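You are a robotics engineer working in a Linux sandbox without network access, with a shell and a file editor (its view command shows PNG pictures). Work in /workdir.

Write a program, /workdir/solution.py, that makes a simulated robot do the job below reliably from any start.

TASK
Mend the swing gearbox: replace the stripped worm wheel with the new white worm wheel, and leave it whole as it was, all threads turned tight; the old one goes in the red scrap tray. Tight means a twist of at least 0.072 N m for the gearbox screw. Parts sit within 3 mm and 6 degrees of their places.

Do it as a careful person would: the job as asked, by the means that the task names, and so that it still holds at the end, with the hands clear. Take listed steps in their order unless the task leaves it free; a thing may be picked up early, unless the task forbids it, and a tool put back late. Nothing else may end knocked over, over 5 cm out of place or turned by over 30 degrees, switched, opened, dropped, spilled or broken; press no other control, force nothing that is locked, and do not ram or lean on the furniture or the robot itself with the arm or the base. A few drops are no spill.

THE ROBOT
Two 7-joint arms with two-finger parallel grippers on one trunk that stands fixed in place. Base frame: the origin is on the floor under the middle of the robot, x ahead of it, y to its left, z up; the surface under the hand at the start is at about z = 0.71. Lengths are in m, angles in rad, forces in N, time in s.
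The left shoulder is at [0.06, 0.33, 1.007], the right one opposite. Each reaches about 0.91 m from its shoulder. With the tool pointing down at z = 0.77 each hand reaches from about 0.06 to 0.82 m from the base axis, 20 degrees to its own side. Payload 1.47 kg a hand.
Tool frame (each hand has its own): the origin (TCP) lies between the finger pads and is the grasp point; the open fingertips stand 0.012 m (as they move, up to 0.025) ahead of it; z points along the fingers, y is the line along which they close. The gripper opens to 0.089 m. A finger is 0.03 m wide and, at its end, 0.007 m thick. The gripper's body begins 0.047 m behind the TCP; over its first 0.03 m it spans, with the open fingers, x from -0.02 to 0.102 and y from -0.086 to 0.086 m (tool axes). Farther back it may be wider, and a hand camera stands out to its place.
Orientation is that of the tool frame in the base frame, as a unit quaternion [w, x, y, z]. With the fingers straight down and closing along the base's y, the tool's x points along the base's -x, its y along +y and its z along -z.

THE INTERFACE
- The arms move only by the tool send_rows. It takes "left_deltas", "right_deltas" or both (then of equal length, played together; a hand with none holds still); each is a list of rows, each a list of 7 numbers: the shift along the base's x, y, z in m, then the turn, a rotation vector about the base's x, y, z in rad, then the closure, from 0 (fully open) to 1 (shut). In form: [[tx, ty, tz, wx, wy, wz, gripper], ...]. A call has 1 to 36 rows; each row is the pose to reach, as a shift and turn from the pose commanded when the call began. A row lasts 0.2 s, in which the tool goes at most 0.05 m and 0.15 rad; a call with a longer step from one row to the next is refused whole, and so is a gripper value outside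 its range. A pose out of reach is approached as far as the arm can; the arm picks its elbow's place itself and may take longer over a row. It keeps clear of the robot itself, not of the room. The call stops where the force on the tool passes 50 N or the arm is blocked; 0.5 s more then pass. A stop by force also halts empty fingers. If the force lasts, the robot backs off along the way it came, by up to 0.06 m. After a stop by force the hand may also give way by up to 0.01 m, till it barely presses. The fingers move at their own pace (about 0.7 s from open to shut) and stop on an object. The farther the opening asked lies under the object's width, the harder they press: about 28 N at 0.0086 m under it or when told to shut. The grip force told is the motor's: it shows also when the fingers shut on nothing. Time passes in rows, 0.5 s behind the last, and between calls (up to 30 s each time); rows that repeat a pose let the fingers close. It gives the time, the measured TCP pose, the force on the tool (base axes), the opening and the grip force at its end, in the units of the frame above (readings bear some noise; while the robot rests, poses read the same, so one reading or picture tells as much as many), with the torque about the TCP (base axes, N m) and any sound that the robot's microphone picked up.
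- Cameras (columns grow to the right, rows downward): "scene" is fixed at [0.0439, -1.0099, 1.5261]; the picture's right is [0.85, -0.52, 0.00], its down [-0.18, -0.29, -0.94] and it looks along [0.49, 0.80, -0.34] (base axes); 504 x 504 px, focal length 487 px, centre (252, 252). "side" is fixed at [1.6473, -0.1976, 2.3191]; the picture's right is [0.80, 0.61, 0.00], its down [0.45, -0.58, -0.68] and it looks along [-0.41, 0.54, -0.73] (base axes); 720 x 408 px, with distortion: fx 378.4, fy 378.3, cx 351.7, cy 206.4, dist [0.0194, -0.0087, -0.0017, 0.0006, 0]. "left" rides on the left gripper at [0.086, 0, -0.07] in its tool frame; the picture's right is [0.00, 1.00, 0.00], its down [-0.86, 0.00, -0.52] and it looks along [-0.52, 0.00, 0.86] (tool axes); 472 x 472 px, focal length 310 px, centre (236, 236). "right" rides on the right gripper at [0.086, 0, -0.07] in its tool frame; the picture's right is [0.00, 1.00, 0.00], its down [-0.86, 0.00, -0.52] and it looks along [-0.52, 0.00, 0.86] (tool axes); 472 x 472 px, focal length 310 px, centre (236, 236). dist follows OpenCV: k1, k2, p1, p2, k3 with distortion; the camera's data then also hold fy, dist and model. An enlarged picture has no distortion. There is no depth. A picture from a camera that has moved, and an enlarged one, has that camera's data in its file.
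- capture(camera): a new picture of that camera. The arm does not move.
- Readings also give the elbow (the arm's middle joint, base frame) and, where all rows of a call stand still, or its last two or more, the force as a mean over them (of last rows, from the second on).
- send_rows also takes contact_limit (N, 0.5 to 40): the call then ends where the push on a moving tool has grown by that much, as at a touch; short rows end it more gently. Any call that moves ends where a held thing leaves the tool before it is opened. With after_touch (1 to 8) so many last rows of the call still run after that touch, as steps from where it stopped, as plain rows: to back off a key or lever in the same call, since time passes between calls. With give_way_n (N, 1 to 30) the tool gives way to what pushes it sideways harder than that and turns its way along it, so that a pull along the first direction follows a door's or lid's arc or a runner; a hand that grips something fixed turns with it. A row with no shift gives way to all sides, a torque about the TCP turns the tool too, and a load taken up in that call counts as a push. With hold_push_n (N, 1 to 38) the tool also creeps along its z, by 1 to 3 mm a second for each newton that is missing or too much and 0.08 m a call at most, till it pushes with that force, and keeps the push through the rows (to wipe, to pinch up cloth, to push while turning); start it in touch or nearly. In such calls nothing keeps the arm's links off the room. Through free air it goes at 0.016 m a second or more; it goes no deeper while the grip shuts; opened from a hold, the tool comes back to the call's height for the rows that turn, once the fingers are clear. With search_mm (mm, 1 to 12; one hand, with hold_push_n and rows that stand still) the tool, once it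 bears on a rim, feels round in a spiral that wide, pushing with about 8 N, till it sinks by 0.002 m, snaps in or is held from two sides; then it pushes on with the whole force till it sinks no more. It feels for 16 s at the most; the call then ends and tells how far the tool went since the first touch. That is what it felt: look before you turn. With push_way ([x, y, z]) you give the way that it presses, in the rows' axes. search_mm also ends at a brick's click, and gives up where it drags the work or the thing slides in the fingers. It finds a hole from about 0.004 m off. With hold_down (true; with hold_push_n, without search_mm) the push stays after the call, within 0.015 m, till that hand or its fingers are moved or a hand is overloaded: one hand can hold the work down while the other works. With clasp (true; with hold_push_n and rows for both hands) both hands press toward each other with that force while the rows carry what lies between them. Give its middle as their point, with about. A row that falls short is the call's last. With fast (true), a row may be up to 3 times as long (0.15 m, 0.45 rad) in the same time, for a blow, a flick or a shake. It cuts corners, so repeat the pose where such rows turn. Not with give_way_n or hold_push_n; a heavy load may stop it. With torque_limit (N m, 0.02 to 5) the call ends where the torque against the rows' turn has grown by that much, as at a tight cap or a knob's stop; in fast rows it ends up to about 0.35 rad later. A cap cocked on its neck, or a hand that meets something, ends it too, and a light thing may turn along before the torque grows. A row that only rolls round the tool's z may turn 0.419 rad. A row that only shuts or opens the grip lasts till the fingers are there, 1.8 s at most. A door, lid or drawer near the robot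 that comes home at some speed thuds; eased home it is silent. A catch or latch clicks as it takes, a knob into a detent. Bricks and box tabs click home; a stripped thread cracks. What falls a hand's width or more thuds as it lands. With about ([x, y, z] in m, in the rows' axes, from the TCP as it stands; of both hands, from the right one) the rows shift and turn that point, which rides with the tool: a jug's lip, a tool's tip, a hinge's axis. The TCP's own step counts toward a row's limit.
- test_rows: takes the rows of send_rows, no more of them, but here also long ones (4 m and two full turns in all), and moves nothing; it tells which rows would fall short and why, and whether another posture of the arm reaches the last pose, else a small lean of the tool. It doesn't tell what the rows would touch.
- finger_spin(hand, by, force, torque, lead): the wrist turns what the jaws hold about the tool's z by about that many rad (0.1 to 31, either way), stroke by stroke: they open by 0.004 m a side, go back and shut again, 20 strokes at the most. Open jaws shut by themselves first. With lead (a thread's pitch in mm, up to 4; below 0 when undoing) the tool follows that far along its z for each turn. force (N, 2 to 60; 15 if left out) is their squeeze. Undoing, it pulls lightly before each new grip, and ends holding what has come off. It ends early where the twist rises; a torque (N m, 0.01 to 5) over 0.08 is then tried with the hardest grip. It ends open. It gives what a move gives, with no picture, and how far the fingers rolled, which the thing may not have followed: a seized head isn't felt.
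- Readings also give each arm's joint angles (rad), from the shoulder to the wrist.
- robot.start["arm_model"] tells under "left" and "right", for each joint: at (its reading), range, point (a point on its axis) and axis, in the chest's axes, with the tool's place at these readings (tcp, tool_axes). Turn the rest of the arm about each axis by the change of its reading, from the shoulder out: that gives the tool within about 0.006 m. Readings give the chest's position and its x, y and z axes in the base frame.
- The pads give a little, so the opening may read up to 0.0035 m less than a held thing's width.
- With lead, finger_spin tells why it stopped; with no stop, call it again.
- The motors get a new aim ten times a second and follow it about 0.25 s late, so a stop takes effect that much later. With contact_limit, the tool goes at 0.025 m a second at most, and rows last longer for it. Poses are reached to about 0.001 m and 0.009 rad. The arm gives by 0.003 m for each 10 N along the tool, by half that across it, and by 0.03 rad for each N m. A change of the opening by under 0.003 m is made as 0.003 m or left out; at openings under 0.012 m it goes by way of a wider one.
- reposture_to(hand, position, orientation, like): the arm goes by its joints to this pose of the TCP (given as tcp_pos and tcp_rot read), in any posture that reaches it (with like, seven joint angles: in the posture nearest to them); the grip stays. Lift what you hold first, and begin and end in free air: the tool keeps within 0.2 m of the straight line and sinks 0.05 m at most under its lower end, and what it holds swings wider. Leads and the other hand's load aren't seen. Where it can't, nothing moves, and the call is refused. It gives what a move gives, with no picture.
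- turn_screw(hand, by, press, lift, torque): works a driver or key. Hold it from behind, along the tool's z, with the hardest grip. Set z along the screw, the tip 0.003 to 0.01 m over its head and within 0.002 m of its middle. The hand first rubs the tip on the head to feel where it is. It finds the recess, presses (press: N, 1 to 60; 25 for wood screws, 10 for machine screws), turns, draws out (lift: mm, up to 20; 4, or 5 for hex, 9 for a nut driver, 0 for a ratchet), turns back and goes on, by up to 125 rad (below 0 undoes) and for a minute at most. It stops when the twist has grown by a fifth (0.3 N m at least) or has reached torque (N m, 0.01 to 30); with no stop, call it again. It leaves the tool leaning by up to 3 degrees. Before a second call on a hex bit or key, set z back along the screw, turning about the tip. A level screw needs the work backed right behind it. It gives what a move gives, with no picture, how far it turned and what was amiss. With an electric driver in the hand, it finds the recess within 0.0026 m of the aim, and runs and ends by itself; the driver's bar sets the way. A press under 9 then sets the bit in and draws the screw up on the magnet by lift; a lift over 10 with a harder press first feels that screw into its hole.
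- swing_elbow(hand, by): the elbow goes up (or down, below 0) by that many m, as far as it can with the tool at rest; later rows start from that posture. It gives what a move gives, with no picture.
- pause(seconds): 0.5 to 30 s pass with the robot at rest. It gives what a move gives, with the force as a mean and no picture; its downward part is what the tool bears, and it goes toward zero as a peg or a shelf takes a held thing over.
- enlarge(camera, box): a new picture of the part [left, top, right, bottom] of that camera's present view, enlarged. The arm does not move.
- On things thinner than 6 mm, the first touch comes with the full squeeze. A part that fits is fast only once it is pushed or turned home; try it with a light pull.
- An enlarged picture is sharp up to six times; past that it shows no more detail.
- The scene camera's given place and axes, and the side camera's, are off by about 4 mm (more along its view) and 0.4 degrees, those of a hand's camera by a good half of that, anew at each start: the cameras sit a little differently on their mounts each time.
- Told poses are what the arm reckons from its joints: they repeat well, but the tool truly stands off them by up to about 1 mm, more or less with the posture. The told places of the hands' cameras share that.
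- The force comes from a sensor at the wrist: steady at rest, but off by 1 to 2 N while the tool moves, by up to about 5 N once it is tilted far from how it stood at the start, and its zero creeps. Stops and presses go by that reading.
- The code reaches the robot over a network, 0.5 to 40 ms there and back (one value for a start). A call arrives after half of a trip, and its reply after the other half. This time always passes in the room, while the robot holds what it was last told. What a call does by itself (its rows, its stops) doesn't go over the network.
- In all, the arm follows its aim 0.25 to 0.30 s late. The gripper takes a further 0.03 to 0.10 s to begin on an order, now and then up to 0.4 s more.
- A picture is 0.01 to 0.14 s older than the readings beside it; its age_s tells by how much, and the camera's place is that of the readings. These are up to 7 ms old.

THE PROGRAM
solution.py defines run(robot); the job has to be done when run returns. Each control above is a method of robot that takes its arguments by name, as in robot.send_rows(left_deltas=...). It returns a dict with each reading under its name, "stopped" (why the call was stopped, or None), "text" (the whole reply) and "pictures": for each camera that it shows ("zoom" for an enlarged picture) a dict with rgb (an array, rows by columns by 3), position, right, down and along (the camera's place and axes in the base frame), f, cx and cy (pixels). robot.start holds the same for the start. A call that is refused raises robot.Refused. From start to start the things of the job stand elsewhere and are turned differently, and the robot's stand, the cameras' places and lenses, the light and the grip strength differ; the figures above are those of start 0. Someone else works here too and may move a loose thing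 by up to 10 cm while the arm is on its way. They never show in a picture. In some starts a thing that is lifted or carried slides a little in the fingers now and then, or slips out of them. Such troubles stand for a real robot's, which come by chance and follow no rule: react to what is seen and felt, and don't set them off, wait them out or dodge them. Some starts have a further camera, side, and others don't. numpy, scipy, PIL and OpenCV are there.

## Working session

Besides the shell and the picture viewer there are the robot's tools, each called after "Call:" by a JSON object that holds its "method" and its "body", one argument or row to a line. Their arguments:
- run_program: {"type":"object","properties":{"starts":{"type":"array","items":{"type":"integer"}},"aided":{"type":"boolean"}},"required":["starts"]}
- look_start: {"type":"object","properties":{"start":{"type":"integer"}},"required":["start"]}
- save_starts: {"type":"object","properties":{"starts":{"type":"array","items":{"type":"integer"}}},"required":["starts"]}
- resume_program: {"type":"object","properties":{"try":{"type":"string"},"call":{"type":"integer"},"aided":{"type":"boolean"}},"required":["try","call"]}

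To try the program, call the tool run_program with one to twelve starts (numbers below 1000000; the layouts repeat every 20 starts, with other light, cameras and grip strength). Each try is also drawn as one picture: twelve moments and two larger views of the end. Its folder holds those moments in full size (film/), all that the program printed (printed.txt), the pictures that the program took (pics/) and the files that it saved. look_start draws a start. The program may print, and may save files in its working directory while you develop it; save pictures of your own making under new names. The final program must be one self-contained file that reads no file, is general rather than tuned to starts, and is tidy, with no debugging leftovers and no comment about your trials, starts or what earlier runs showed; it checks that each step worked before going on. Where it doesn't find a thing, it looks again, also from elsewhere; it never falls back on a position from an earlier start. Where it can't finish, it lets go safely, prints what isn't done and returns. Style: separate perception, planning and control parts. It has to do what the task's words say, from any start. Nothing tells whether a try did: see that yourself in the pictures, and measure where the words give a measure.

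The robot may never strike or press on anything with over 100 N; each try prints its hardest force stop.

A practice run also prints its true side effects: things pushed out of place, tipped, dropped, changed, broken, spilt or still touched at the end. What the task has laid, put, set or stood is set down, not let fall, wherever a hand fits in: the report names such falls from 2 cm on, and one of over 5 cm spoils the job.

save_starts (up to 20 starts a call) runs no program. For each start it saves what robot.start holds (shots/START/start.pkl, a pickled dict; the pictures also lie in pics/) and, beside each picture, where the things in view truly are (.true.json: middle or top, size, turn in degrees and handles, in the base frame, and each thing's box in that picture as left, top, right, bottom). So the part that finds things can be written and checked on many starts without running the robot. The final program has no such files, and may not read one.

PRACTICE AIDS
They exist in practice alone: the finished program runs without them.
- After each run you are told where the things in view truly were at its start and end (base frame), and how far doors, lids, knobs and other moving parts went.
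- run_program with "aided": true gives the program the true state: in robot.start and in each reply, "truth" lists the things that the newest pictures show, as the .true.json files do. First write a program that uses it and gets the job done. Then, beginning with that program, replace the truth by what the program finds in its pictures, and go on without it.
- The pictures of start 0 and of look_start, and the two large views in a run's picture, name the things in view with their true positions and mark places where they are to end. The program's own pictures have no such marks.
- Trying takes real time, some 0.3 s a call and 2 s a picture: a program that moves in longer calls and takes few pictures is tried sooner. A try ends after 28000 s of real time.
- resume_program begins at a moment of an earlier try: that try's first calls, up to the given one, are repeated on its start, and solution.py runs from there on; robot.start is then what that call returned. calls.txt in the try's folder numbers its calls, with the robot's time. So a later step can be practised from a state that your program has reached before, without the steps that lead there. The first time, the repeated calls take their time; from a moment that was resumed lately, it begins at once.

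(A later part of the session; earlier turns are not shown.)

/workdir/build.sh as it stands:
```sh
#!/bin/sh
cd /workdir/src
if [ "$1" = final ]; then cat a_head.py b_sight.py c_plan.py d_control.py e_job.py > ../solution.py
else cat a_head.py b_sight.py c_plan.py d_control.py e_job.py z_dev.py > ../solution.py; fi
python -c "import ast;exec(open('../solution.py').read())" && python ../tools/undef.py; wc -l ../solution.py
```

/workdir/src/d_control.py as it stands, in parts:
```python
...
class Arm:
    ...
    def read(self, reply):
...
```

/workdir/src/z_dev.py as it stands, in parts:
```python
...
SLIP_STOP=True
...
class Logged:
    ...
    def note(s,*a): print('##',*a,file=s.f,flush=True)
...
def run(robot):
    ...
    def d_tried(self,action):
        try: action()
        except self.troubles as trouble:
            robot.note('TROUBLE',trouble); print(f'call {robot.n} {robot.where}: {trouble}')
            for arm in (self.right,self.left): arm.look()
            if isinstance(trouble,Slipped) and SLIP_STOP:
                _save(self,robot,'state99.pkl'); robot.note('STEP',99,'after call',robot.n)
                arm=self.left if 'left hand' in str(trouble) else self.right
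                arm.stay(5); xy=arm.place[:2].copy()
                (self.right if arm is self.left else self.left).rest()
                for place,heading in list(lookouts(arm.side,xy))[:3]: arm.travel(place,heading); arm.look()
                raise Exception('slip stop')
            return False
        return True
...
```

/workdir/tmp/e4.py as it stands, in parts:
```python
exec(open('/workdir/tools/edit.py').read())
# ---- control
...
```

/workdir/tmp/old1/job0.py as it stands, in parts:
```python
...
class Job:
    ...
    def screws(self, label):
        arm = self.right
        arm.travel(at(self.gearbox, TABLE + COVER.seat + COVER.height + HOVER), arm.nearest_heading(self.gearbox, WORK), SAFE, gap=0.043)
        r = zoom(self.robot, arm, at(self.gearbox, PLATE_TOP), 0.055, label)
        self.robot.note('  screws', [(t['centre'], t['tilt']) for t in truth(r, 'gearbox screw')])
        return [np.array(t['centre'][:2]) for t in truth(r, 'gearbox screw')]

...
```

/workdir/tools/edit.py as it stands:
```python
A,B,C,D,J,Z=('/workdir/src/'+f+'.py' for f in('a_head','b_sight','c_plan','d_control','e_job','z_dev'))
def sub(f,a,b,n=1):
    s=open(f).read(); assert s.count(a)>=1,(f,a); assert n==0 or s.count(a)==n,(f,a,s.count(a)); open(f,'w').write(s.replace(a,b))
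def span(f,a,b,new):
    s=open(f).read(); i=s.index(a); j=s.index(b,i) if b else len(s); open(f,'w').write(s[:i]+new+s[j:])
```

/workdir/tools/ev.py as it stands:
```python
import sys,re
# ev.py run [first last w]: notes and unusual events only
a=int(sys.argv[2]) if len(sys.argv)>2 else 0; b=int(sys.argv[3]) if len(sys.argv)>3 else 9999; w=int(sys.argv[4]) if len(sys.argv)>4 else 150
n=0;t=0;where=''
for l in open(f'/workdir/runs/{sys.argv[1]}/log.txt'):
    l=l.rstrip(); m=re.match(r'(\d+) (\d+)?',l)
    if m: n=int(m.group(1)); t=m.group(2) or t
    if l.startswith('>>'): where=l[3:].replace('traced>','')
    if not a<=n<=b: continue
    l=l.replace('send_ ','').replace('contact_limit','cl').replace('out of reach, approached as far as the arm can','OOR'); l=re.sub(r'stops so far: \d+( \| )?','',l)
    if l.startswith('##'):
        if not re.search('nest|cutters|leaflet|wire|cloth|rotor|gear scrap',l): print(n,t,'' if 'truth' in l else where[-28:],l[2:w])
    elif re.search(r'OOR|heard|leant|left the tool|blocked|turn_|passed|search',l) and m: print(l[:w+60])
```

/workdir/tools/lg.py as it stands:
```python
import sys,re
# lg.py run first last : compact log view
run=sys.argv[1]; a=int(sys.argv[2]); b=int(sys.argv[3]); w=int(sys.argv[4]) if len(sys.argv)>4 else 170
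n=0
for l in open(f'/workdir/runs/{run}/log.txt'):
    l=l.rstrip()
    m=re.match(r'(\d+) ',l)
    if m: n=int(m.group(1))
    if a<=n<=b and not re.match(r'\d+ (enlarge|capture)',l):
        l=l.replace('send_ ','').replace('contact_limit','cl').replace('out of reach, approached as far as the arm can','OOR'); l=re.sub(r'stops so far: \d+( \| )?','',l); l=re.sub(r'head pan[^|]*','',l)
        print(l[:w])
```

```bash
cd /workdir && python tools/ev.py 032_start140 268 400 | grep -v find_p; python tools/lg.py 032_start140 289 300; python tools/lg.py 032_start140 311 320
```

```text
280 618   truth brass clutch collar [0.499, -0.152, 0.795] -91.0 0
280 618   truth black gearbox cover [0.5, -0.2, 0.892] -88.0 0
282 619   truth black gearbox cover [0.499, -0.151, 0.857] -88.0 0
284 627 ut_on>feel_down>touch[cover]  feel_down (np.True_, (0.5))
285 627   truth black gearbox cover [0.499, -0.151, 0.797] -88.0 0
285 627 t>put_on>square_cover[cover]  find_edge 1.6097318534621234
289 630 ver>mount>put_on>bear[cover]  bear [ 0.6 2.4 -0.3]
290 632 ut_on>feel_down>touch[cover]  feel_down (np.True_, (0.2))
294 637   truth black gearbox cover [0.498, -0.152, 0.788] -88.0 0
296 642 mount_cover>feel_top>touch  feel_top -0.000200000000000089
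296 642 mount_cover>feel_top>touch  STEP 13 after call 296
305 660   truth screws [0.501, -0.199, 0.888] 1 [0.559, -0.422, 0.725] 0 [0.559, -0.39, 0.725] 0
313 673 ut_in>insert>feel_down>touch  feel_down (np.True_, (0.1))
315 676 put_in>insert>rise  STEP 14 after call 315
317 678   truth screws [0.467, -0.123, 0.778] 0 [0.559, -0.422, 0.725] 0 [0.559, -0.39, 0.725] 0
324 691   truth screws [0.467, -0.123, 0.778] 0 [0.5, -0.2, 0.89] 0 [0.559, -0.422, 0.725] 0
334 706 ut_in>insert>feel_down>touch  feel_down (np.True_, (0.3))
336 708 put_in>insert>rise  STEP 15 after call 336
338 712   truth screws [0.466, -0.123, 0.778] 0 [0.468, -0.183, 0.778] 0 [0.559, -0.422, 0.725] 0
345 725   truth screws [0.466, -0.123, 0.778] 0 [0.468, -0.183, 0.778] 0 [0.501, -0.199, 0.888] 1
355 742 ut_in>insert>feel_down>touch  feel_down (np.True_, (-0.3))
289 630 r 0.4987 -0.1524 0.819 h1.608 F 0.8 1.8 -0.3 Tz -0.01 o 0.0267 J 0.3 -0.0 -1.21 n=1
## bear [ 0.6 2.4 -0.3]
>> mount_cover>mount>put_on>feel_down>touch[cover]
290 632 r 0.4987 -0.1524 0.8109 h1.608 F 0.9 0.4 0.8 Tz 0.01 o 0.0267 J 0.3 -0.0 -1.2 n=9 cl=4 stopped in row 9 (right hand): touch
## feel_down (np.True_, (0.2))
>> mount_cover>mount>release>grip>stay[cover]
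291 634 r 0.4986 -0.1535 0.811 h1.608 F 0.4 -0.6 0.2 Tz -0.01 o 0.0428 J 0.3 -0.0 -1.21 n=3
>> mount_cover>mount>release>rise[cover]
292 636 r 0.4991 -0.1526 0.9086 h1.608 F 0.1 -0.6 0.3 Tz -0.01 o 0.0428 J 0.3 -0.0 -1.22 n=3
>> mount_cover>sight_gearbox>sight>travel
293 637 r 0.5008 -0.1995 0.914 h1.615 F 0.4 -0.7 0.2 Tz -0.01 o 0.0428 J 0.3 -0.0 -1.33 n=4
>> mount_cover>sight_gearbox>sight
## truth black gearbox cover [0.498, -0.152, 0.788] -88.0 0
## find_pattern [ 0.4991 -0.1523] 1.6066 sc [1.56 1.33 1. ] off [0.2 0.1 0.1]
>> mount_cover>feel_top>travel
295 640 r 0.5189 -0.1235 0.8132 h2.875 F 0.1 -0.7 0.3 Tz -0.01 o 0.0 J 0.3 -0.1 -2.41 n=9
>> mount_cover>feel_top>touch
296 642 r 0.5199 -0.1234 0.8009 h2.875 F 0.3 -0.7 0.6 Tz -0.02 o 0.0 J 0.3 -0.1 -2.4 n=11 cl=2 stopped in row 8 (right hand): touch
## feel_top -0.000200000000000089
## STEP 13 after call 296
>> put_in>inspect_rack>sight>travel
297 646 r 0.5588 -0.3436 0.8797 h-1.586 F 0.5 -0.7 0.1 Tz -0.01 o 0.0 J 0.3 0.1 1.5 n=19
>> put_in>inspect_rack>sight
## find_pattern [ 0.5598 -0.3896] -1.5786 sc [1.12 1.16 1.21] off [0.3 0.4 0.1]
>> put_in>pluck>travel
299 649 r 0.5607 -0.3572 0.7885 h-1.585 F 0.2 -0.6 0.1 Tz -0.02 o 0.0149 J 0.3 0.2 1.38 n=6
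>> put_in>pluck>grasp[screw]
300 650 r 0.5605 -0.3569 0.7704 h-1.586 F 0.4 -0.6 0.2 Tz -0.02 o 0.0149 J 0.3 0.2 1.36 n=1
>> put_in>pluck>grasp>touch[screw]
311 670 r 0.4686 -0.1232 0.807 h-0.743 F 0.5 -0.8 0.4 Tz -0.02 o 0.0093 J 0.4 -0.0 1.23 n=6 cl=2 stopped in row 4 (right hand): touch
>> put_in>insert>feel_down
312 672 r 0.4673 -0.1228 0.8083 h-0.741 F 0.6 -0.8 -0.1 Tz -0.01 o 0.0093 J 0.4 -0.0 1.23 n=3
>> put_in>insert>feel_down>touch
313 673 r 0.4667 -0.1227 0.8041 h-0.741 F 0.4 -0.8 0.1 Tz -0.01 o 0.0093 J 0.4 -0.0 1.24 n=6 cl=2 stopped in row 5 (right hand): touch
## feel_down (np.True_, (0.1))
>> put_in>insert>grip>stay
314 674 r 0.4675 -0.1235 0.8037 h-0.741 F 0.4 -0.6 0.0 Tz -0.01 o 0.0149 J 0.4 -0.0 1.23 n=3
>> put_in>insert>rise
315 676 r 0.467 -0.1236 0.9098 h-0.743 F 0.3 -0.7 -0.3 Tz -0.02 o 0.0149 J 0.4 -0.0 1.21 n=3
## STEP 14 after call 315
>> put_in>inspect_rack>sight>travel
316 678 r 0.559 -0.3437 0.8793 h-1.585 F 0.5 -0.7 0.1 Tz -0.02 o 0.0149 J 0.1 0.0 1.52 n=9
>> put_in>inspect_rack>sight
## truth screws [0.467, -0.123, 0.778] 0 [0.559, -0.422, 0.725] 0 [0.559, -0.39, 0.725] 0
## find_pattern [ 0.5598 -0.39 ] -1.5786 sc [1.99 1.13 1.2 ] off [0.2 0.4 0.2]
>> put_in>pluck>travel
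318 680 r 0.5601 -0.3894 0.7877 h-1.582 F 0.4 -0.8 0.4 Tz -0.02 o 0.0149 J 0.0 0.1 1.4 n=7
>> put_in>pluck>grasp[screw]
319 681 r 0.5594 -0.3899 0.7699 h-1.582 F 0.3 -0.8 0.1 Tz -0.01 o 0.0149 J 0.0 0.1 1.38 n=1
>> put_in>pluck>grasp>touch[screw]
320 684 r 0.5594 -0.39 0.7511 h-1.582 F 0.4 -0.7 0.2 Tz -0.01 o 0.0149 J 0.0 0.1 1.38 n=8 cl=4
>> put_in>pluck>grasp>grip>stay[screw]
```

```bash
cd /workdir && python - <<'E'
exec(open('/workdir/tools/edit.py').read())
sub(Z,"if isinstance(trouble,Slipped) and SLIP_STOP:","if isinstance(trouble,Slipped) and SLIP_STOP and (self.fitter.carried or self.screws.carried is not None or 'tighten' not in robot.where0):")
sub(Z,"robot.note('TROUBLE',trouble);","robot.where0=robot.where; robot.note('TROUBLE',trouble);")
E
./build.sh
```

```text
undefined [] unused ['persistent_id', 'persistent_load']
1814 ../solution.py
```

Call:
{"method": "run_program", "body": {
  "starts": [151,152,153,154,155,156,157,158,159,161,147,148],
  "aided": true
}}

```text
start 151: the program ran to its end; ended at 1264 s after 574 calls; force stops 0; side effects: none; picture: runs/033_start151/film.png
truly, at the start (base frame, m): pedestal fan motor middle [0.432, -0.104, 0.766], turned -136.0 degrees; white worm wheel middle [0.582, -0.362, 0.737], turned -90.0 degrees; black gearbox cover middle [0.396, -0.138, 0.788], turned -136.0 degrees; gearbox screw middle [0.396, -0.095, 0.773], turned -136.0 degrees; gearbox screw middle [0.353, -0.137, 0.773], turned -136.0 degrees; gearbox screw middle [0.396, -0.182, 0.773], turned -136.0 degrees; cream pull knob middle [0.396, -0.138, 0.823], turned -136.0 degrees; gear scrap top [0.514, 0.107, 0.714], turned -83.0 degrees; red scrap tray middle [0.514, 0.107, 0.722], turned -83.0 degrees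; blue screwdriver middle [0.467, -0.34, 0.733], turned -90.0 degrees; copper wire middle [0.63, 0.333, 0.718]; gearbox leaflet middle [0.706, -0.098, 0.844], turned -90.0 degrees; gear board middle [0.515, -0.34, 0.721], turned -90.0 degrees
truly, at the end (base frame, m): pedestal fan motor middle [0.431, -0.104, 0.766], turned -136.0 degrees; white worm wheel middle [0.395, -0.139, 0.772], turned 91.0 degrees; black gearbox cover middle [0.395, -0.139, 0.788], turned -137.0 degrees; gearbox screw middle [0.395, -0.096, 0.773], turned 147.0 degrees; gearbox screw middle [0.352, -0.138, 0.773], turned 123.0 degrees; gearbox screw middle [0.396, -0.182, 0.773], turned 152.0 degrees; cream pull knob middle [0.396, -0.139, 0.823], turned -135.0 degrees; stripped worm wheel middle [0.513, 0.113, 0.732], turned -121.0 degrees; gear scrap top [0.514, 0.107, 0.714], turned -83.0 degrees; blue screwdriver middle [0.467, -0.341, 0.733], turned -90.0 degrees; gear board middle [0.514, -0.339, 0.721], turned -90.0 degrees; wire spool middle [0.35, 0.794, 0.785], turned -90.0 degrees; copper wire middle [0.63, 0.333, 0.718]
truly, parts that move: red side cutters handle turns from 0 (shut) to 38 (open) degrees: -0 at the start, -0 to -0 on the way, -0 at the end
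The gearbox is mended.
calls 574 cpu 16

start 152: the program ran to its end; ended at 1269 s after 567 calls; force stops 0; side effects: none; picture: runs/033_start152/film.png
truly, at the start (base frame, m): pedestal fan motor middle [0.61, -0.054, 0.766], turned -92.0 degrees; white worm wheel middle [0.667, -0.273, 0.736], turned 34.0 degrees; black gearbox cover middle [0.608, -0.104, 0.788], turned -93.0 degrees; gearbox screw middle [0.578, -0.073, 0.773], turned -92.0 degrees; gearbox screw middle [0.575, -0.133, 0.773], turned -92.0 degrees; gearbox screw middle [0.637, -0.136, 0.773], turned -92.0 degrees; cream pull knob middle [0.608, -0.104, 0.823], turned -92.0 degrees; gear scrap top [0.622, 0.143, 0.714], turned -85.0 degrees; blue screwdriver middle [0.562, -0.295, 0.733], turned -90.0 degrees; gear board middle [0.61, -0.296, 0.721], turned -90.0 degrees; red scrap tray middle [0.622, 0.143, 0.722], turned -85.0 degrees; gearbox leaflet middle [0.806, -0.048, 0.844], turned -90.0 degrees
truly, at the end (base frame, m): pedestal fan motor middle [0.608, -0.055, 0.766], turned -94.0 degrees; white worm wheel middle [0.605, -0.104, 0.772], turned -24.0 degrees; black gearbox cover middle [0.604, -0.105, 0.788], turned -93.0 degrees; gearbox screw middle [0.576, -0.073, 0.773], turned -165.0 degrees; gearbox screw middle [0.572, -0.132, 0.773], turned -155.0 degrees; gearbox screw middle [0.634, -0.136, 0.773], turned -171.0 degrees; cream pull knob middle [0.605, -0.105, 0.823], turned -94.0 degrees; stripped worm wheel middle [0.622, 0.142, 0.732], turned -72.0 degrees; gear scrap top [0.622, 0.143, 0.714], turned -85.0 degrees; blue screwdriver middle [0.563, -0.296, 0.733], turned -90.0 degrees; gear board middle [0.61, -0.296, 0.721], turned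 -91.0 degrees
truly, parts that move: red side cutters handle turns from 0 (shut) to 38 (open) degrees: -0 at the start, -0 to -0 on the way, -0 at the end
The gearbox is mended.
calls 567 cpu 16

start 153: the program ran to its end; ended at 1435 s after 656 calls; force stops 0; side effects: none; picture: runs/033_start153/film.png
truly, at the start (base frame, m): pedestal fan motor middle [0.446, 0.047, 0.766], turned -75.0 degrees; white worm wheel middle [0.572, -0.187, 0.737], turned -165.0 degrees; black gearbox cover middle [0.459, -0.002, 0.788], turned -75.0 degrees; gearbox screw middle [0.421, 0.019, 0.773], turned -75.0 degrees; gearbox screw middle [0.437, -0.038, 0.773], turned -75.0 degrees; gearbox screw middle [0.497, -0.023, 0.773], turned -75.0 degrees; cream pull knob middle [0.459, -0.002, 0.823], turned -75.0 degrees; gear scrap top [0.515, 0.23, 0.714], turned -90.0 degrees; red scrap tray middle [0.515, 0.23, 0.722], turned -90.0 degrees; blue screwdriver middle [0.467, -0.19, 0.733], turned -90.0 degrees; gear board middle [0.515, -0.19, 0.721], turned -90.0 degrees; gearbox leaflet middle [0.706, 0.052, 0.844], turned -90.0 degrees; copper wire middle [0.63, 0.483, 0.718]
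truly, at the end (base frame, m): pedestal fan motor middle [0.445, 0.046, 0.766], turned -76.0 degrees; white worm wheel middle [0.458, -0.003, 0.772], turned 149.0 degrees; black gearbox cover middle [0.458, -0.003, 0.788], turned -75.0 degrees; gearbox screw middle [0.42, 0.019, 0.773], turned -160.0 degrees; gearbox screw middle [0.435, -0.039, 0.773], turned -155.0 degrees; gearbox screw middle [0.495, -0.024, 0.773], turned -151.0 degrees; cream pull knob middle [0.458, -0.002, 0.823], turned -75.0 degrees; stripped worm wheel middle [0.516, 0.23, 0.732], turned -48.0 degrees; gear scrap top [0.515, 0.23, 0.714], turned -90.0 degrees; blue screwdriver middle [0.467, -0.191, 0.733], turned -91.0 degrees; red scrap tray middle [0.515, 0.23, 0.722], turned -90.0 degrees; gear board middle [0.514, -0.19, 0.721], turned -90.0 degrees; copper wire middle [0.63, 0.483, 0.718]
truly, parts that move: red side cutters handle turns from 0 (shut) to 38 (open) degrees: -0 at the start, -0 to -0 on the way, -0 at the end
call 483 tighten>tighten>bring_tip: a screw could not be turned tight
The gearbox is mended.
calls 656 cpu 17

start 154: the program ran to its end; ended at 1253 s after 559 calls; force stops 0; side effects: none; picture: runs/033_start154/film.png
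truly, at the start (base frame, m): pedestal fan motor middle [0.465, -0.094, 0.766], turned -92.0 degrees; white worm wheel middle [0.574, -0.318, 0.736], turned 109.0 degrees; black gearbox cover middle [0.464, -0.144, 0.788], turned -92.0 degrees; gearbox screw middle [0.434, -0.113, 0.773], turned -92.0 degrees; gearbox screw middle [0.432, -0.173, 0.773], turned -92.0 degrees; gearbox screw middle [0.494, -0.175, 0.773], turned -92.0 degrees; cream pull knob middle [0.464, -0.144, 0.823], turned -92.0 degrees; gear scrap top [0.515, 0.109, 0.714], turned -95.0 degrees; red scrap tray middle [0.515, 0.109, 0.722], turned -95.0 degrees; blue screwdriver middle [0.467, -0.34, 0.733], turned -90.0 degrees; gear board middle [0.515, -0.34, 0.721], turned -90.0 degrees; gearbox leaflet middle [0.706, -0.098, 0.844], turned -90.0 degrees; copper wire middle [0.63, 0.333, 0.718]
truly, at the end (base frame, m): pedestal fan motor middle [0.464, -0.095, 0.766], turned -92.0 degrees; white worm wheel middle [0.462, -0.145, 0.772], turned 55.0 degrees; black gearbox cover middle [0.462, -0.145, 0.788], turned -93.0 degrees; gearbox screw middle [0.432, -0.114, 0.773], turned -167.0 degrees; gearbox screw middle [0.43, -0.174, 0.773], turned -165.0 degrees; gearbox screw middle [0.492, -0.177, 0.773], turned -171.0 degrees; cream pull knob middle [0.462, -0.145, 0.823], turned -92.0 degrees; stripped worm wheel middle [0.515, 0.11, 0.732], turned -78.0 degrees; gear scrap top [0.515, 0.109, 0.714], turned -95.0 degrees; blue screwdriver middle [0.467, -0.341, 0.733], turned -90.0 degrees; gear board middle [0.515, -0.341, 0.721], turned -90.0 degrees; wire spool middle [0.35, 0.794, 0.785], turned -90.0 degrees; copper wire middle [0.63, 0.333, 0.718]
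truly, parts that move: red side cutters handle turns from 0 (shut) to 38 (open) degrees: -0 at the start, -0 to -0 on the way, -0 at the end
The gearbox is mended.
calls 559 cpu 16

start 155: the program ran to its end; ended at 1273 s after 565 calls; force stops 0; side effects: none; picture: runs/033_start155/film.png
truly, at the start (base frame, m): pedestal fan motor middle [0.534, 0.001, 0.766], turned -92.0 degrees; white worm wheel middle [0.62, -0.164, 0.736], turned -34.0 degrees; black gearbox cover middle [0.532, -0.049, 0.788], turned -92.0 degrees; gearbox screw middle [0.502, -0.018, 0.773], turned -92.0 degrees; gearbox screw middle [0.501, -0.078, 0.773], turned -92.0 degrees; gearbox screw middle [0.563, -0.08, 0.773], turned -92.0 degrees; cream pull knob middle [0.532, -0.049, 0.823], turned -92.0 degrees; gear scrap top [0.571, 0.191, 0.714], turned -93.0 degrees; red scrap tray middle [0.571, 0.191, 0.722], turned -93.0 degrees; blue screwdriver middle [0.517, -0.24, 0.733], turned -90.0 degrees; gear board middle [0.565, -0.24, 0.721], turned -90.0 degrees; gearbox leaflet middle [0.756, 0.002, 0.844], turned -90.0 degrees; copper wire middle [0.68, 0.433, 0.718]
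truly, at the end (base frame, m): pedestal fan motor middle [0.533, -0.001, 0.766], turned -91.0 degrees; white worm wheel middle [0.533, -0.051, 0.772], turned -103.0 degrees; black gearbox cover middle [0.532, -0.052, 0.788], turned -90.0 degrees; gearbox screw middle [0.502, -0.02, 0.773], turned -164.0 degrees; gearbox screw middle [0.5, -0.08, 0.773], turned -169.0 degrees; gearbox screw middle [0.562, -0.082, 0.773], turned -172.0 degrees; cream pull knob middle [0.532, -0.051, 0.823], turned -91.0 degrees; stripped worm wheel middle [0.572, 0.192, 0.732], turned -67.0 degrees; gear scrap top [0.571, 0.191, 0.714], turned -93.0 degrees; blue screwdriver middle [0.517, -0.242, 0.733], turned -90.0 degrees; gear board middle [0.565, -0.24, 0.721], turned -90.0 degrees; copper wire middle [0.68, 0.433, 0.718]
truly, parts that move: red side cutters handle turns from 0 (shut) to 38 (open) degrees: -0 at the start, -0 to -0 on the way, -0 at the end
The gearbox is mended.
calls 565 cpu 16

start 156: the program ran to its end; ended at 1315 s after 607 calls; force stops 0; side effects: none; picture: runs/033_start156/film.png
truly, at the start (base frame, m): pedestal fan motor middle [0.57, -0.002, 0.766], turned -84.0 degrees; white worm wheel middle [0.661, -0.153, 0.736], turned 6.0 degrees; black gearbox cover middle [0.576, -0.052, 0.788], turned -84.0 degrees; gearbox screw middle [0.542, -0.026, 0.773], turned -84.0 degrees; gearbox screw middle [0.548, -0.085, 0.773], turned -84.0 degrees; gearbox screw middle [0.61, -0.079, 0.773], turned -84.0 degrees; cream pull knob middle [0.576, -0.052, 0.823], turned -84.0 degrees; gear scrap top [0.619, 0.181, 0.714], turned -88.0 degrees; blue screwdriver middle [0.567, -0.24, 0.733], turned -90.0 degrees; gear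 board middle [0.615, -0.24, 0.721], turned -90.0 degrees; red scrap tray middle [0.619, 0.181, 0.722], turned -88.0 degrees; gearbox leaflet middle [0.806, 0.002, 0.844], turned -90.0 degrees; copper wire middle [0.73, 0.433, 0.718]
truly, at the end (base frame, m): pedestal fan motor middle [0.569, -0.004, 0.766], turned -84.0 degrees; white worm wheel middle [0.574, -0.054, 0.772], turned -55.0 degrees; black gearbox cover middle [0.574, -0.054, 0.788], turned -83.0 degrees; gearbox screw middle [0.54, -0.027, 0.773], turned -142.0 degrees; gearbox screw middle [0.547, -0.087, 0.773], turned -143.0 degrees; gearbox screw middle [0.608, -0.08, 0.773], turned -157.0 degrees; cream pull knob middle [0.574, -0.054, 0.823], turned -83.0 degrees; stripped worm wheel middle [0.621, 0.181, 0.732], turned -58.0 degrees; gear scrap top [0.619, 0.181, 0.714], turned -88.0 degrees; blue screwdriver middle [0.567, -0.241, 0.733], turned -90.0 degrees; gear board middle [0.615, -0.24, 0.721], turned -90.0 degrees
truly, parts that move: red side cutters handle turns from 0 (shut) to 38 (open) degrees: -0 at the start, -0 to -0 on the way, -0 at the end
call 291 mount_cover>mount>fetch>pick_up>grasp>grip>stay[cover]: the fingers did not find the cover
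The gearbox is mended.
calls 607 cpu 17

start 157: the program ran to its end; ended at 1499 s after 686 calls; force stops 0; side effects: none; picture: runs/033_start157/film.png
truly, at the start (base frame, m): pedestal fan motor middle [0.395, 0.012, 0.766], turned -73.0 degrees; white worm wheel middle [0.595, -0.282, 0.736], turned 104.0 degrees; black gearbox cover middle [0.41, -0.036, 0.788], turned -73.0 degrees; gearbox screw middle [0.371, -0.016, 0.773], turned -73.0 degrees; gearbox screw middle [0.389, -0.074, 0.773], turned -73.0 degrees; gearbox screw middle [0.448, -0.055, 0.773], turned -73.0 degrees; cream pull knob middle [0.41, -0.036, 0.823], turned -73.0 degrees; gear scrap top [0.568, 0.102, 0.714], turned -83.0 degrees; blue screwdriver middle [0.517, -0.29, 0.733], turned -90.0 degrees; gear board middle [0.565, -0.29, 0.721], turned -90.0 degrees; red scrap tray middle [0.568, 0.102, 0.722], turned -83.0 degrees; gearbox leaflet middle [0.756, -0.048, 0.844], turned -90.0 degrees
truly, at the end (base frame, m): pedestal fan motor middle [0.395, 0.011, 0.766], turned -72.0 degrees; white worm wheel middle [0.411, -0.036, 0.772], turned 62.0 degrees; black gearbox cover middle [0.411, -0.037, 0.788], turned -72.0 degrees; gearbox screw middle [0.372, -0.017, 0.773], turned -148.0 degrees; gearbox screw middle [0.39, -0.075, 0.773], turned -149.0 degrees; gearbox screw middle [0.449, -0.056, 0.773], turned -148.0 degrees; cream pull knob middle [0.411, -0.037, 0.823], turned -72.0 degrees; stripped worm wheel middle [0.57, 0.1, 0.732], turned -58.0 degrees; gear scrap top [0.568, 0.102, 0.714], turned -83.0 degrees; blue screwdriver middle [0.517, -0.292, 0.733], turned -90.0 degrees; gear board middle [0.565, -0.29, 0.721], turned -90.0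 degrees
truly, parts that move: red side cutters handle turns from 0 (shut) to 38 (open) degrees: -0 at the start, -0 to -0 on the way, -0 at the end
call 41 remove>fetch>pick_up>grasp>grip>stay[white wheel]: the fingers did not find the white wheel
call 505 tighten>tighten>bring_tip: a screw could not be turned tight
The gearbox is mended.
calls 686 cpu 18

start 158: the program ran to its end; ended at 809 s after 466 calls; force stops 0; side effects: none; picture: runs/033_start158/film.png
truly, at the start (base frame, m): pedestal fan motor middle [0.385, -0.004, 0.766], turned -136.0 degrees; white worm wheel middle [0.587, -0.253, 0.736], turned -60.0 degrees; black gearbox cover middle [0.349, -0.039, 0.788], turned -136.0 degrees; gearbox screw middle [0.349, 0.004, 0.773], turned -136.0 degrees; gearbox screw middle [0.349, -0.082, 0.773], turned -136.0 degrees; cream pull knob middle [0.349, -0.039, 0.823], turned -136.0 degrees; gear scrap top [0.519, 0.212, 0.714], turned -79.0 degrees; blue screwdriver middle [0.462, -0.246, 0.733], turned -88.0 degrees; red scrap tray middle [0.519, 0.212, 0.722], turned -79.0 degrees; gear board middle [0.51, -0.244, 0.721], turned -88.0 degrees; gearbox leaflet middle [0.706, 0.002, 0.844], turned -90.0 degrees
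truly, at the end (base frame, m): pedestal fan motor middle [0.384, -0.005, 0.766], turned -136.0 degrees; white worm wheel middle [0.349, -0.04, 0.772], turned -164.0 degrees; brass clutch collar middle [0.383, 0.166, 0.715], turned -135.0 degrees; black gearbox cover middle [0.284, 0.114, 0.725], turned -135.0 degrees; cream pull knob middle [0.35, -0.249, 0.723], turned -136.0 degrees; stripped worm wheel middle [0.517, 0.214, 0.732], turned -110.0 degrees; gear scrap top [0.519, 0.212, 0.714], turned -79.0 degrees; blue screwdriver middle [0.462, -0.246, 0.733], turned -88.0 degrees; gear board middle [0.51, -0.244, 0.721], turned -88.0 degrees; copper wire middle [0.63, 0.433, 0.718]; red scrap tray middle [0.519, 0.212, 0.722], turned -79.0 degrees
truly, parts that move: red side cutters handle turns from 0 (shut) to 38 (open) degrees: -0 at the start, -0 to -0 on the way, -0 at the end
call 312 mount>fetch>pick_up>locate>search_part>search>recognise[collar]: the collar is not to be seen from close by
call 360 mount>fetch>pick_up>locate>search_part>search>recognise[collar]: the collar is not to be seen from close by
call 408 mount>fetch>pick_up>locate>search_part>search>recognise[collar]: the collar is not to be seen from close by
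call 456 mount>fetch>pick_up>locate>search_part>search>recognise[collar]: the collar is not to be seen from close by
Not done: put in the collar; put on the cover; put in screw 1; put in screw 2; put in screw 3; run down screw 1; run down screw 2; run down screw 3; turn the screws tight; press on the knob; see that the screwdriver is back in its cradle.
calls 466 cpu 18

start 159: the program ran to its end; ended at 1340 s after 625 calls; force stops 0; side effects: none; picture: runs/033_start159/film.png
truly, at the start (base frame, m): pedestal fan motor middle [0.468, -0.002, 0.766], turned -98.0 degrees; white worm wheel middle [0.579, -0.221, 0.736], turned 12.0 degrees; black gearbox cover middle [0.461, -0.051, 0.788], turned -98.0 degrees; gearbox screw middle [0.434, -0.017, 0.773], turned -98.0 degrees; gearbox screw middle [0.426, -0.076, 0.773], turned -98.0 degrees; gearbox screw middle [0.487, -0.085, 0.773], turned -98.0 degrees; cream pull knob middle [0.461, -0.051, 0.823], turned -98.0 degrees; gear scrap top [0.518, 0.206, 0.714], turned -87.0 degrees; blue screwdriver middle [0.467, -0.24, 0.733], turned -90.0 degrees; gear board middle [0.515, -0.24, 0.721], turned -90.0 degrees; red scrap tray middle [0.518, 0.206, 0.722], turned -87.0 degrees; gearbox leaflet middle [0.706, 0.002, 0.844], turned -90.0 degrees
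truly, at the end (base frame, m): pedestal fan motor middle [0.467, -0.003, 0.766], turned -99.0 degrees; white worm wheel middle [0.459, -0.053, 0.772], turned -55.0 degrees; black gearbox cover middle [0.458, -0.052, 0.788], turned -100.0 degrees; gearbox screw middle [0.433, -0.018, 0.773], turned 171.0 degrees; gearbox screw middle [0.424, -0.077, 0.773], turned -175.0 degrees; gearbox screw middle [0.485, -0.087, 0.773], turned 178.0 degrees; cream pull knob middle [0.459, -0.053, 0.823], turned -98.0 degrees; gear scrap top [0.518, 0.206, 0.714], turned -87.0 degrees; blue screwdriver middle [0.467, -0.242, 0.733], turned -89.0 degrees; gear board middle [0.515, -0.24, 0.721], turned -90.0 degrees; copper wire middle [0.63, 0.433, 0.718]; red scrap tray middle [0.518, 0.206, 0.722], turned -87.0 degrees
truly, parts that move: red side cutters handle turns from 0 (shut) to 38 (open) degrees: -0 at the start, -0 to -0 on the way, -0 at the end
call 313 mount>put_on>lift_off>rise[collar]: the collar does not go down to its seat
The gearbox is mended.
calls 625 cpu 16

start 161: the program ran to its end; ended at 847 s after 437 calls; force stops 0; side effects: none; picture: runs/033_start161/film.png
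truly, at the start (base frame, m): pedestal fan motor middle [0.665, 0.045, 0.766], turned -90.0 degrees; white worm wheel middle [0.717, -0.14, 0.736], turned 73.0 degrees; black gearbox cover middle [0.665, -0.005, 0.788], turned -90.0 degrees; gearbox screw middle [0.634, 0.025, 0.773], turned -90.0 degrees; gearbox screw middle [0.634, -0.035, 0.773], turned -90.0 degrees; gearbox screw middle [0.696, -0.035, 0.773], turned -90.0 degrees; cream pull knob middle [0.665, -0.005, 0.823], turned -90.0 degrees; gear scrap top [0.676, 0.24, 0.714], turned -76.0 degrees; blue screwdriver middle [0.612, -0.187, 0.733], turned -88.0 degrees; gear board middle [0.66, -0.186, 0.721], turned -88.0 degrees; red scrap tray middle [0.676, 0.24, 0.722], turned -76.0 degrees
truly, at the end (base frame, m): pedestal fan motor middle [0.665, 0.045, 0.766], turned -90.0 degrees; white worm wheel middle [0.665, -0.005, 0.772], turned 7.0 degrees; brass clutch collar middle [0.665, -0.006, 0.795], turned -90.0 degrees; black gearbox cover middle [0.665, -0.006, 0.788], turned -90.0 degrees; cream pull knob middle [0.527, -0.154, 0.723], turned -90.0 degrees; stripped worm wheel middle [0.677, 0.243, 0.732], turned -64.0 degrees; gear scrap top [0.676, 0.24, 0.714], turned -76.0 degrees
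truly, parts that move: red side cutters handle turns from 0 (shut) to 38 (open) degrees: -0 at the start, -0 to -0 on the way, -0 at the end
call 318 mount_cover>feel_top>travel: the right arm does not reach [0.686 0.022 0.813]
call 354 mount_cover>feel_top>travel: the right arm does not reach [0.686 0.022 0.813]
call 389 mount_cover>feel_top>travel: the right arm does not reach [0.686 0.022 0.813]
call 427 mount_cover>feel_top>travel: the right arm does not reach [0.686 0.022 0.813]
Not done: put on the cover; put in screw 1; put in screw 2; put in screw 3; run down screw 1; run down screw 2; run down screw 3; turn the screws tight; press on the knob; see that the screwdriver is back in its cradle.
calls 437 cpu 12

start 147: the program ran to its end; ended at 538 s after 234 calls; force stops 0; side effects: none; picture: runs/033_start147/film.png
truly, at the start (base frame, m): pedestal fan motor middle [0.499, 0.0, 0.766], turned -88.0 degrees; white worm wheel middle [0.616, -0.232, 0.736], turned -180.0 degrees; black gearbox cover middle [0.501, -0.05, 0.788], turned -88.0 degrees; gearbox screw middle [0.469, -0.022, 0.773], turned -88.0 degrees; gearbox screw middle [0.471, -0.082, 0.773], turned -88.0 degrees; gearbox screw middle [0.533, -0.079, 0.773], turned -88.0 degrees; cream pull knob middle [0.501, -0.05, 0.823], turned -88.0 degrees; gear scrap top [0.611, 0.193, 0.714], turned -81.0 degrees; blue screwdriver middle [0.567, -0.24, 0.733], turned -90.0 degrees; gear board middle [0.615, -0.24, 0.721], turned -90.0 degrees; red scrap tray middle [0.611, 0.193, 0.722], turned -81.0 degrees; gearbox leaflet middle [0.806, 0.002, 0.844], turned -90.0 degrees
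truly, at the end (base frame, m): pedestal fan motor middle [0.498, -0.001, 0.766], turned -88.0 degrees; white worm wheel middle [0.363, 0.09, 0.728], turned -180.0 degrees; brass clutch collar middle [0.367, -0.06, 0.715], turned -88.0 degrees; black gearbox cover middle [0.447, -0.234, 0.725], turned -90.0 degrees; cream pull knob middle [0.361, 0.015, 0.723], turned -87.0 degrees; stripped worm wheel middle [0.413, -0.121, 0.728], turned -66.0 degrees; gear scrap top [0.611, 0.193, 0.714], turned -81.0 degrees; blue screwdriver middle [0.567, -0.24, 0.733], turned -90.0 degrees; gear board middle [0.615, -0.24, 0.721], turned -90.0 degrees
truly, parts that move: red side cutters handle turns from 0 (shut) to 38 (open) degrees: -0 at the start, -0 to -0 on the way, -0 at the end
call 222 remove>park>set_down>travel[stripped wheel]: what the right hand held has slipped from it
CRASH Exception('slip stop') 234 
calls 234 cpu 8

start 148: the program ran to its end; ended at 1195 s after 551 calls; force stops 0; side effects: none; picture: runs/033_start148/film.png
truly, at the start (base frame, m): pedestal fan motor middle [0.462, -0.046, 0.766], turned -42.0 degrees; white worm wheel middle [0.529, -0.261, 0.736], turned 18.0 degrees; black gearbox cover middle [0.499, -0.08, 0.788], turned -42.0 degrees; gearbox screw middle [0.456, -0.083, 0.773], turned -42.0 degrees; gearbox screw middle [0.501, -0.123, 0.773], turned -42.0 degrees; gearbox screw middle [0.542, -0.077, 0.773], turned -42.0 degrees; cream pull knob middle [0.499, -0.08, 0.823], turned -42.0 degrees; gear scrap top [0.515, 0.133, 0.714], turned -90.0 degrees; gear board middle [0.512, -0.296, 0.721], turned -89.0 degrees; blue screwdriver middle [0.464, -0.298, 0.733], turned -89.0 degrees;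 red scrap tray middle [0.515, 0.133, 0.722], turned -90.0 degrees; gearbox leaflet middle [0.706, -0.048, 0.844], turned -90.0 degrees; copper wire middle [0.63, 0.383, 0.718]
truly, at the end (base frame, m): pedestal fan motor middle [0.461, -0.048, 0.766], turned -43.0 degrees; white worm wheel middle [0.498, -0.082, 0.772], turned -85.0 degrees; black gearbox cover middle [0.497, -0.082, 0.788], turned -42.0 degrees; gearbox screw middle [0.454, -0.084, 0.773], turned -124.0 degrees; gearbox screw middle [0.498, -0.125, 0.773], turned -111.0 degrees; gearbox screw middle [0.541, -0.08, 0.773], turned -118.0 degrees; cream pull knob middle [0.497, -0.082, 0.823], turned -43.0 degrees; stripped worm wheel middle [0.515, 0.134, 0.732], turned -26.0 degrees; gear scrap top [0.515, 0.133, 0.714], turned -90.0 degrees; blue screwdriver middle [0.465, -0.298, 0.733], turned -89.0 degrees; gear board middle [0.512, -0.296, 0.721], turned -89.0 degrees; copper wire middle [0.63, 0.383, 0.718]; wire spool middle [0.35, 0.844, 0.785], turned -90.0 degrees
truly, parts that move: red side cutters handle turns from 0 (shut) to 38 (open) degrees: -0 at the start, -0 to -0 on the way, -0 at the end
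The gearbox is mended.
calls 551 cpu 16
```

```bash
cd /workdir && python tools/lg.py 033_start153 425 486 200 | grep -v "^>>" | cut -c1-220 | head -90
```

```text
425 962 r 0.4659 -0.1063 0.7879 h-1.578 F 0.2 0.1 0.2 Tz 0.0 o 0.052 J 0.5 0.0 2.08 n=6
426 966 r 0.4661 -0.1066 0.7459 h-1.578 F 0.3 -0.1 0.0 Tz 0.0 o 0.052 J 0.5 0.0 2.07 n=14 cl=4
427 968 r 0.466 -0.1066 0.746 h-1.578 F 0.1 0.0 0.7 Tz -0.02 o 0.0335 J 0.5 0.0 2.07 n=3
428 969 r 0.4663 -0.1064 0.7864 h-1.578 F -0.4 -0.2 -0.9 Tz -0.01 o 0.0335 J 0.5 0.0 2.07 n=5
429 971 r 0.4675 -0.1942 0.9496 h-1.571 F 0.0 -0.4 -0.8 Tz -0.01 o 0.0335 J 0.4 -0.0 1.9 n=8
430 974 r 0.4474 -0.0166 1.0686 h-1.589 F -0.1 0.2 -0.1 Tz -0.02 o 0.0335 J 0.6 1.7 0.84 n=13
431 977 l 0.4477 0.2554 1.0196 h1.572 F 0.3 -0.1 0.5 Tz 0.02 o 0.0596 J -0.5 0.2 1.59 n=9
432 980 l 0.4471 0.1565 1.0007 h0.785 F -0.6 -0.1 0.7 Tz -0.03 o 0.0596 J -0.4 1.4 0.63 n=12
433 981 l 0.4471 0.0556 0.9998 h-1.571 F -0.9 -0.4 0.7 Tz 0.02 o 0.0596 J -0.2 1.6 0.62 n=3
434 984 l 0.4464 0.0043 1.0003 h-1.768 F -0.6 -0.2 1.0 Tz -0.03 o 0.0596 J -0.2 1.7 0.61 n=9 cl=4
435 986 l 0.4469 0.0045 1.0005 h0.000 F 0.0 0.6 1.0 Tz -0.32 o 0.0284 J -0.2 1.7 0.62 n=3
436 988 r 0.4468 -0.0164 1.068 h-1.461 F -0.1 0.1 0.6 Tz -0.01 o 0.0552 J 0.6 1.7 0.83 n=3
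437 991 r 0.4472 -0.004 1.0596 h-1.571 F -0.6 0.0 0.3 Tz 0.0 o 0.0552 J 0.7 -0.0 2.27 n=13
438 992 r 0.447 -0.004 1.0597 h-1.571 F -1.5 0.1 0.8 Tz -0.01 o 0.0335 J 0.7 -0.0 2.27 n=3
439 994 l 0.4469 0.0043 1.0001 h1.572 F -0.5 -0.3 1.4 Tz -0.05 o 0.06 J -0.2 1.7 0.62 n=3
440 996 l 0.4475 0.1553 0.9997 h0.000 F -0.5 -0.2 1.1 Tz -0.05 o 0.06 J -0.4 1.4 0.62 n=4
441 997 l 0.4475 0.1567 0.9998 h-0.785 F -0.8 -0.3 1.0 Tz 0.0 o 0.06 J -0.4 1.4 0.62 n=1
442 1000 l 0.3297 0.4506 1.0 h1.578 F 0.6 -0.2 0.7 Tz 0.03 o 0.06 J -0.7 0.1 1.01 n=12
443 1002 repos l 0.3296 0.4501 1.0002 h0.415 F 0.5 0.0 0.9 Tz 0.02 o 0.06 J -0.4 -0.0 0.01
444 1003 r 0.4473 -0.0038 1.0591 h-1.571 F -0.3 0.2 0.4 Tz -0.01 o 0.0335 J 0.7 -0.0 2.27 n=1
445 1009 r 0.501 -0.1843 1.0109 h2.174 F -0.2 -0.2 0.5 Tz -0.01 o 0.0335 J 0.5 -0.0 -1.85 n=27
446 1010 r 0.5008 -0.184 0.923 h2.172 F -0.3 0.0 0.5 Tz -0.01 o 0.0335 J 0.4 0.0 -1.86 n=4
447 1012 r 0.5007 -0.1839 0.8965 h2.172 F 0.1 0.0 0.3 Tz -0.01 o 0.0335 J 0.4 0.0 -1.86 n=14 cl=2 stopped in row 7 (right hand): touch
448 1014 r 0.4893 -0.1675 0.9528 h2.172 F 0.1 -0.6 -0.1 Tz -0.01 o 0.0335 J 0.5 -0.0 -1.81 n=3
## truth blue screwdriver [0.486, -0.164, 0.877] 129.0 86
## find_tip [252 239]
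## measure_tip [ 0.0011 -0.0004 0.1794]
450 1015 r 0.4897 -0.167 1.0133 h2.172 F 0.6 -0.1 0.2 Tz -0.01 o 0.0335 J 0.5 -0.0 -1.81 n=2
451 1016 r 0.4205 0.0182 1.0141 h2.172 F 0.0 -0.5 -0.3 Tz -0.01 o 0.0335 J 0.6 -0.0 -1.4 n=5
452 1017 r 0.4201 0.0178 0.9899 h2.172 F -0.1 -0.6 0.1 Tz -0.01 o 0.0335 J 0.6 -0.0 -1.4 n=2
## truth blue screwdriver [0.417, 0.022, 0.914] 128.0 86
## find_part [(([0.4198, 0.0189, 0.7806]), 1.236908197402954)]
454 1018 r 0.4207 0.0186 0.9659 h2.172 F -0.5 0.0 0.6 Tz -0.01 o 0.0335 J 0.6 -0.0 -1.39 n=1
455 1040 turn_ r 0.4103 0.0205 0.9567 h0.558 F 0.2 0.0 1.0 Tz 0.0 o 0.0335 J 0.7 -0.1 0.28 by=60 press=10 lift=4 torque=0.12 turned: 0.855 | stopped: the bit has left its recess
456 1040 r 0.4156 0.0167 0.9769 h0.557 F -0.5 -0.4 -0.5 Tz -0.01 o 0.0335 J 0.7 -0.0 0.23 n=1
## tighten False
457 1042 r 0.4173 0.0168 1.0136 h0.557 F -0.2 0.1 -0.5 Tz -0.01 o 0.0335 J 0.6 -0.0 0.22 n=1
458 1045 r 0.5017 -0.1858 1.0136 h2.165 F -0.1 -0.1 -0.5 Tz -0.01 o 0.0335 J 0.4 0.0 -1.85 n=12
459 1046 r 0.5021 -0.185 0.9264 h2.163 F 0.0 -0.1 -0.8 Tz -0.01 o 0.0335 J 0.4 0.0 -1.85 n=4
460 1049 r 0.5019 -0.185 0.8965 h2.163 F -0.5 0.2 0.3 Tz -0.01 o 0.0335 J 0.4 0.0 -1.85 n=14 cl=2 stopped in row 8 (right hand): touch
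461 1050 r 0.4908 -0.1681 0.9574 h2.172 F -0.1 -0.2 -1.0 Tz -0.01 o 0.0335 J 0.4 0.0 -1.81 n=3
## truth blue screwdriver [0.487, -0.163, 0.881] 130.0 86
## find_tip [258 225]
## measure_tip [ 0.0038 -0.0002 0.1794]
463 1052 r 0.4911 -0.1676 1.0143 h2.172 F -0.3 0.0 -0.8 Tz -0.01 o 0.0335 J 0.4 -0.0 -1.81 n=2
464 1054 r 0.4231 0.0151 1.0151 h2.172 F -0.2 0.0 -0.5 Tz -0.01 o 0.0335 J 0.6 -0.0 -1.4 n=5
465 1056 r 0.4226 0.016 0.9898 h2.172 F 0.0 -0.3 -0.6 Tz -0.01 o 0.0335 J 0.6 -0.0 -1.4 n=2
## truth blue screwdriver [0.419, 0.021, 0.914] 130.0 86
## find_part [(([0.42 , 0.0191, 0.7806]), 1.204197883605957)]
467 1056 r 0.4224 0.0165 0.9654 h2.172 F 0.2 0.2 0.0 Tz -0.01 o 0.0335 J 0.6 -0.0 -1.4 n=1
468 1069 turn_ r 0.4135 0.0142 0.9545 h0.749 F 0.5 -0.1 0.3 Tz -0.01 o 0.0335 J 0.6 -0.1 0.08 by=60 press=10 lift=4 torque=0.12 turned: 0.908 | stopped: the bit has left its recess
469 1069 r 0.4232 0.0118 0.9739 h0.745 F -0.4 -0.4 -0.6 Tz -0.01 o 0.0335 J 0.6 -0.0 0.02 n=1
## tighten False
470 1070 r 0.423 0.0116 1.0145 h0.745 F 0.2 0.0 -0.8 Tz -0.01 o 0.0335 J 0.6 -0.0 0.02 n=1
471 1073 r 0.5035 -0.1874 1.0137 h2.163 F -0.4 -0.1 -0.7 Tz -0.01 o 0.0335 J 0.4 -0.0 -1.85 n=11
472 1074 r 0.5036 -0.1869 0.9271 h2.172 F -0.4 -0.4 -0.7 Tz 0.0 o 0.0335 J 0.4 0.0 -1.86 n=4
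473 1077 r 0.5038 -0.1871 0.8964 h2.172 F 0.0 0.1 1.1 Tz -0.01 o 0.0335 J 0.4 0.0 -1.86 n=14 cl=2 stopped in row 9 (right hand): touch
474 1078 r 0.4924 -0.1706 0.9571 h2.172 F 0.2 -0.1 -0.5 Tz -0.01 o 0.0335 J 0.4 -0.0 -1.81 n=3
## truth blue screwdriver [0.489, -0.166, 0.881] 129.0 85
## find_tip [253 215]
## measure_tip [0.0049 0.0004 0.1793]
476 1079 r 0.4924 -0.1709 1.0141 h2.172 F 0.2 -0.3 -0.8 Tz -0.01 o 0.0335 J 0.4 -0.0 -1.81 n=2
477 1081 r 0.4216 0.0151 1.0133 h2.168 F 0.0 0.1 -1.2 Tz 0.0 o 0.0335 J 0.6 -0.0 -1.4 n=5
478 1082 r 0.423 0.0133 0.9897 h2.165 F -0.1 -0.3 -0.7 Tz -0.01 o 0.0335 J 0.6 -0.0 -1.4 n=2
## truth blue screwdriver [0.419, 0.019, 0.914] 124.0 85
## find_part [(([0.4196, 0.0189, 0.7806]), 1.2379095554351807)]
480 1083 r 0.4225 0.0151 0.9664 h2.165 F 0.1 -0.4 -0.6 Tz -0.01 o 0.0335 J 0.6 -0.0 -1.39 n=1
481 1083 r 0.4222 0.0149 0.9654 h2.165 F 0.1 -0.4 -0.6 Tz 0.0 o 0.0335 J 0.6 -0.0 -1.39 n=1
482 1095 turn_ r 0.414 0.0126 0.9547 h1.018 F 0.1 0.0 0.1 Tz -0.01 o 0.0335 J 0.6 -0.1 -0.19 by=60 press=10 lift=4 torque=0.12 turned: 0.628 | stopped: the bit has left its recess
483 1096 r 0.4245 0.0105 0.9746 h1.015 F -0.1 -0.5 -1.1 Tz -0.01 o 0.0335 J 0.6 -0.0 -0.25 n=1
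## tighten False
## TROUBLE a screw could not be turned tight
## truth blue screwdriver [0.427, 0.016, 0.898] 64.0 85
486 1097 l 0.3296 0.4502 1.0004 h0.417 F 0.3 -0.1 0.8 Tz 0.03 o 0.06 J -0.4 -0.0 0.01 n=3
```

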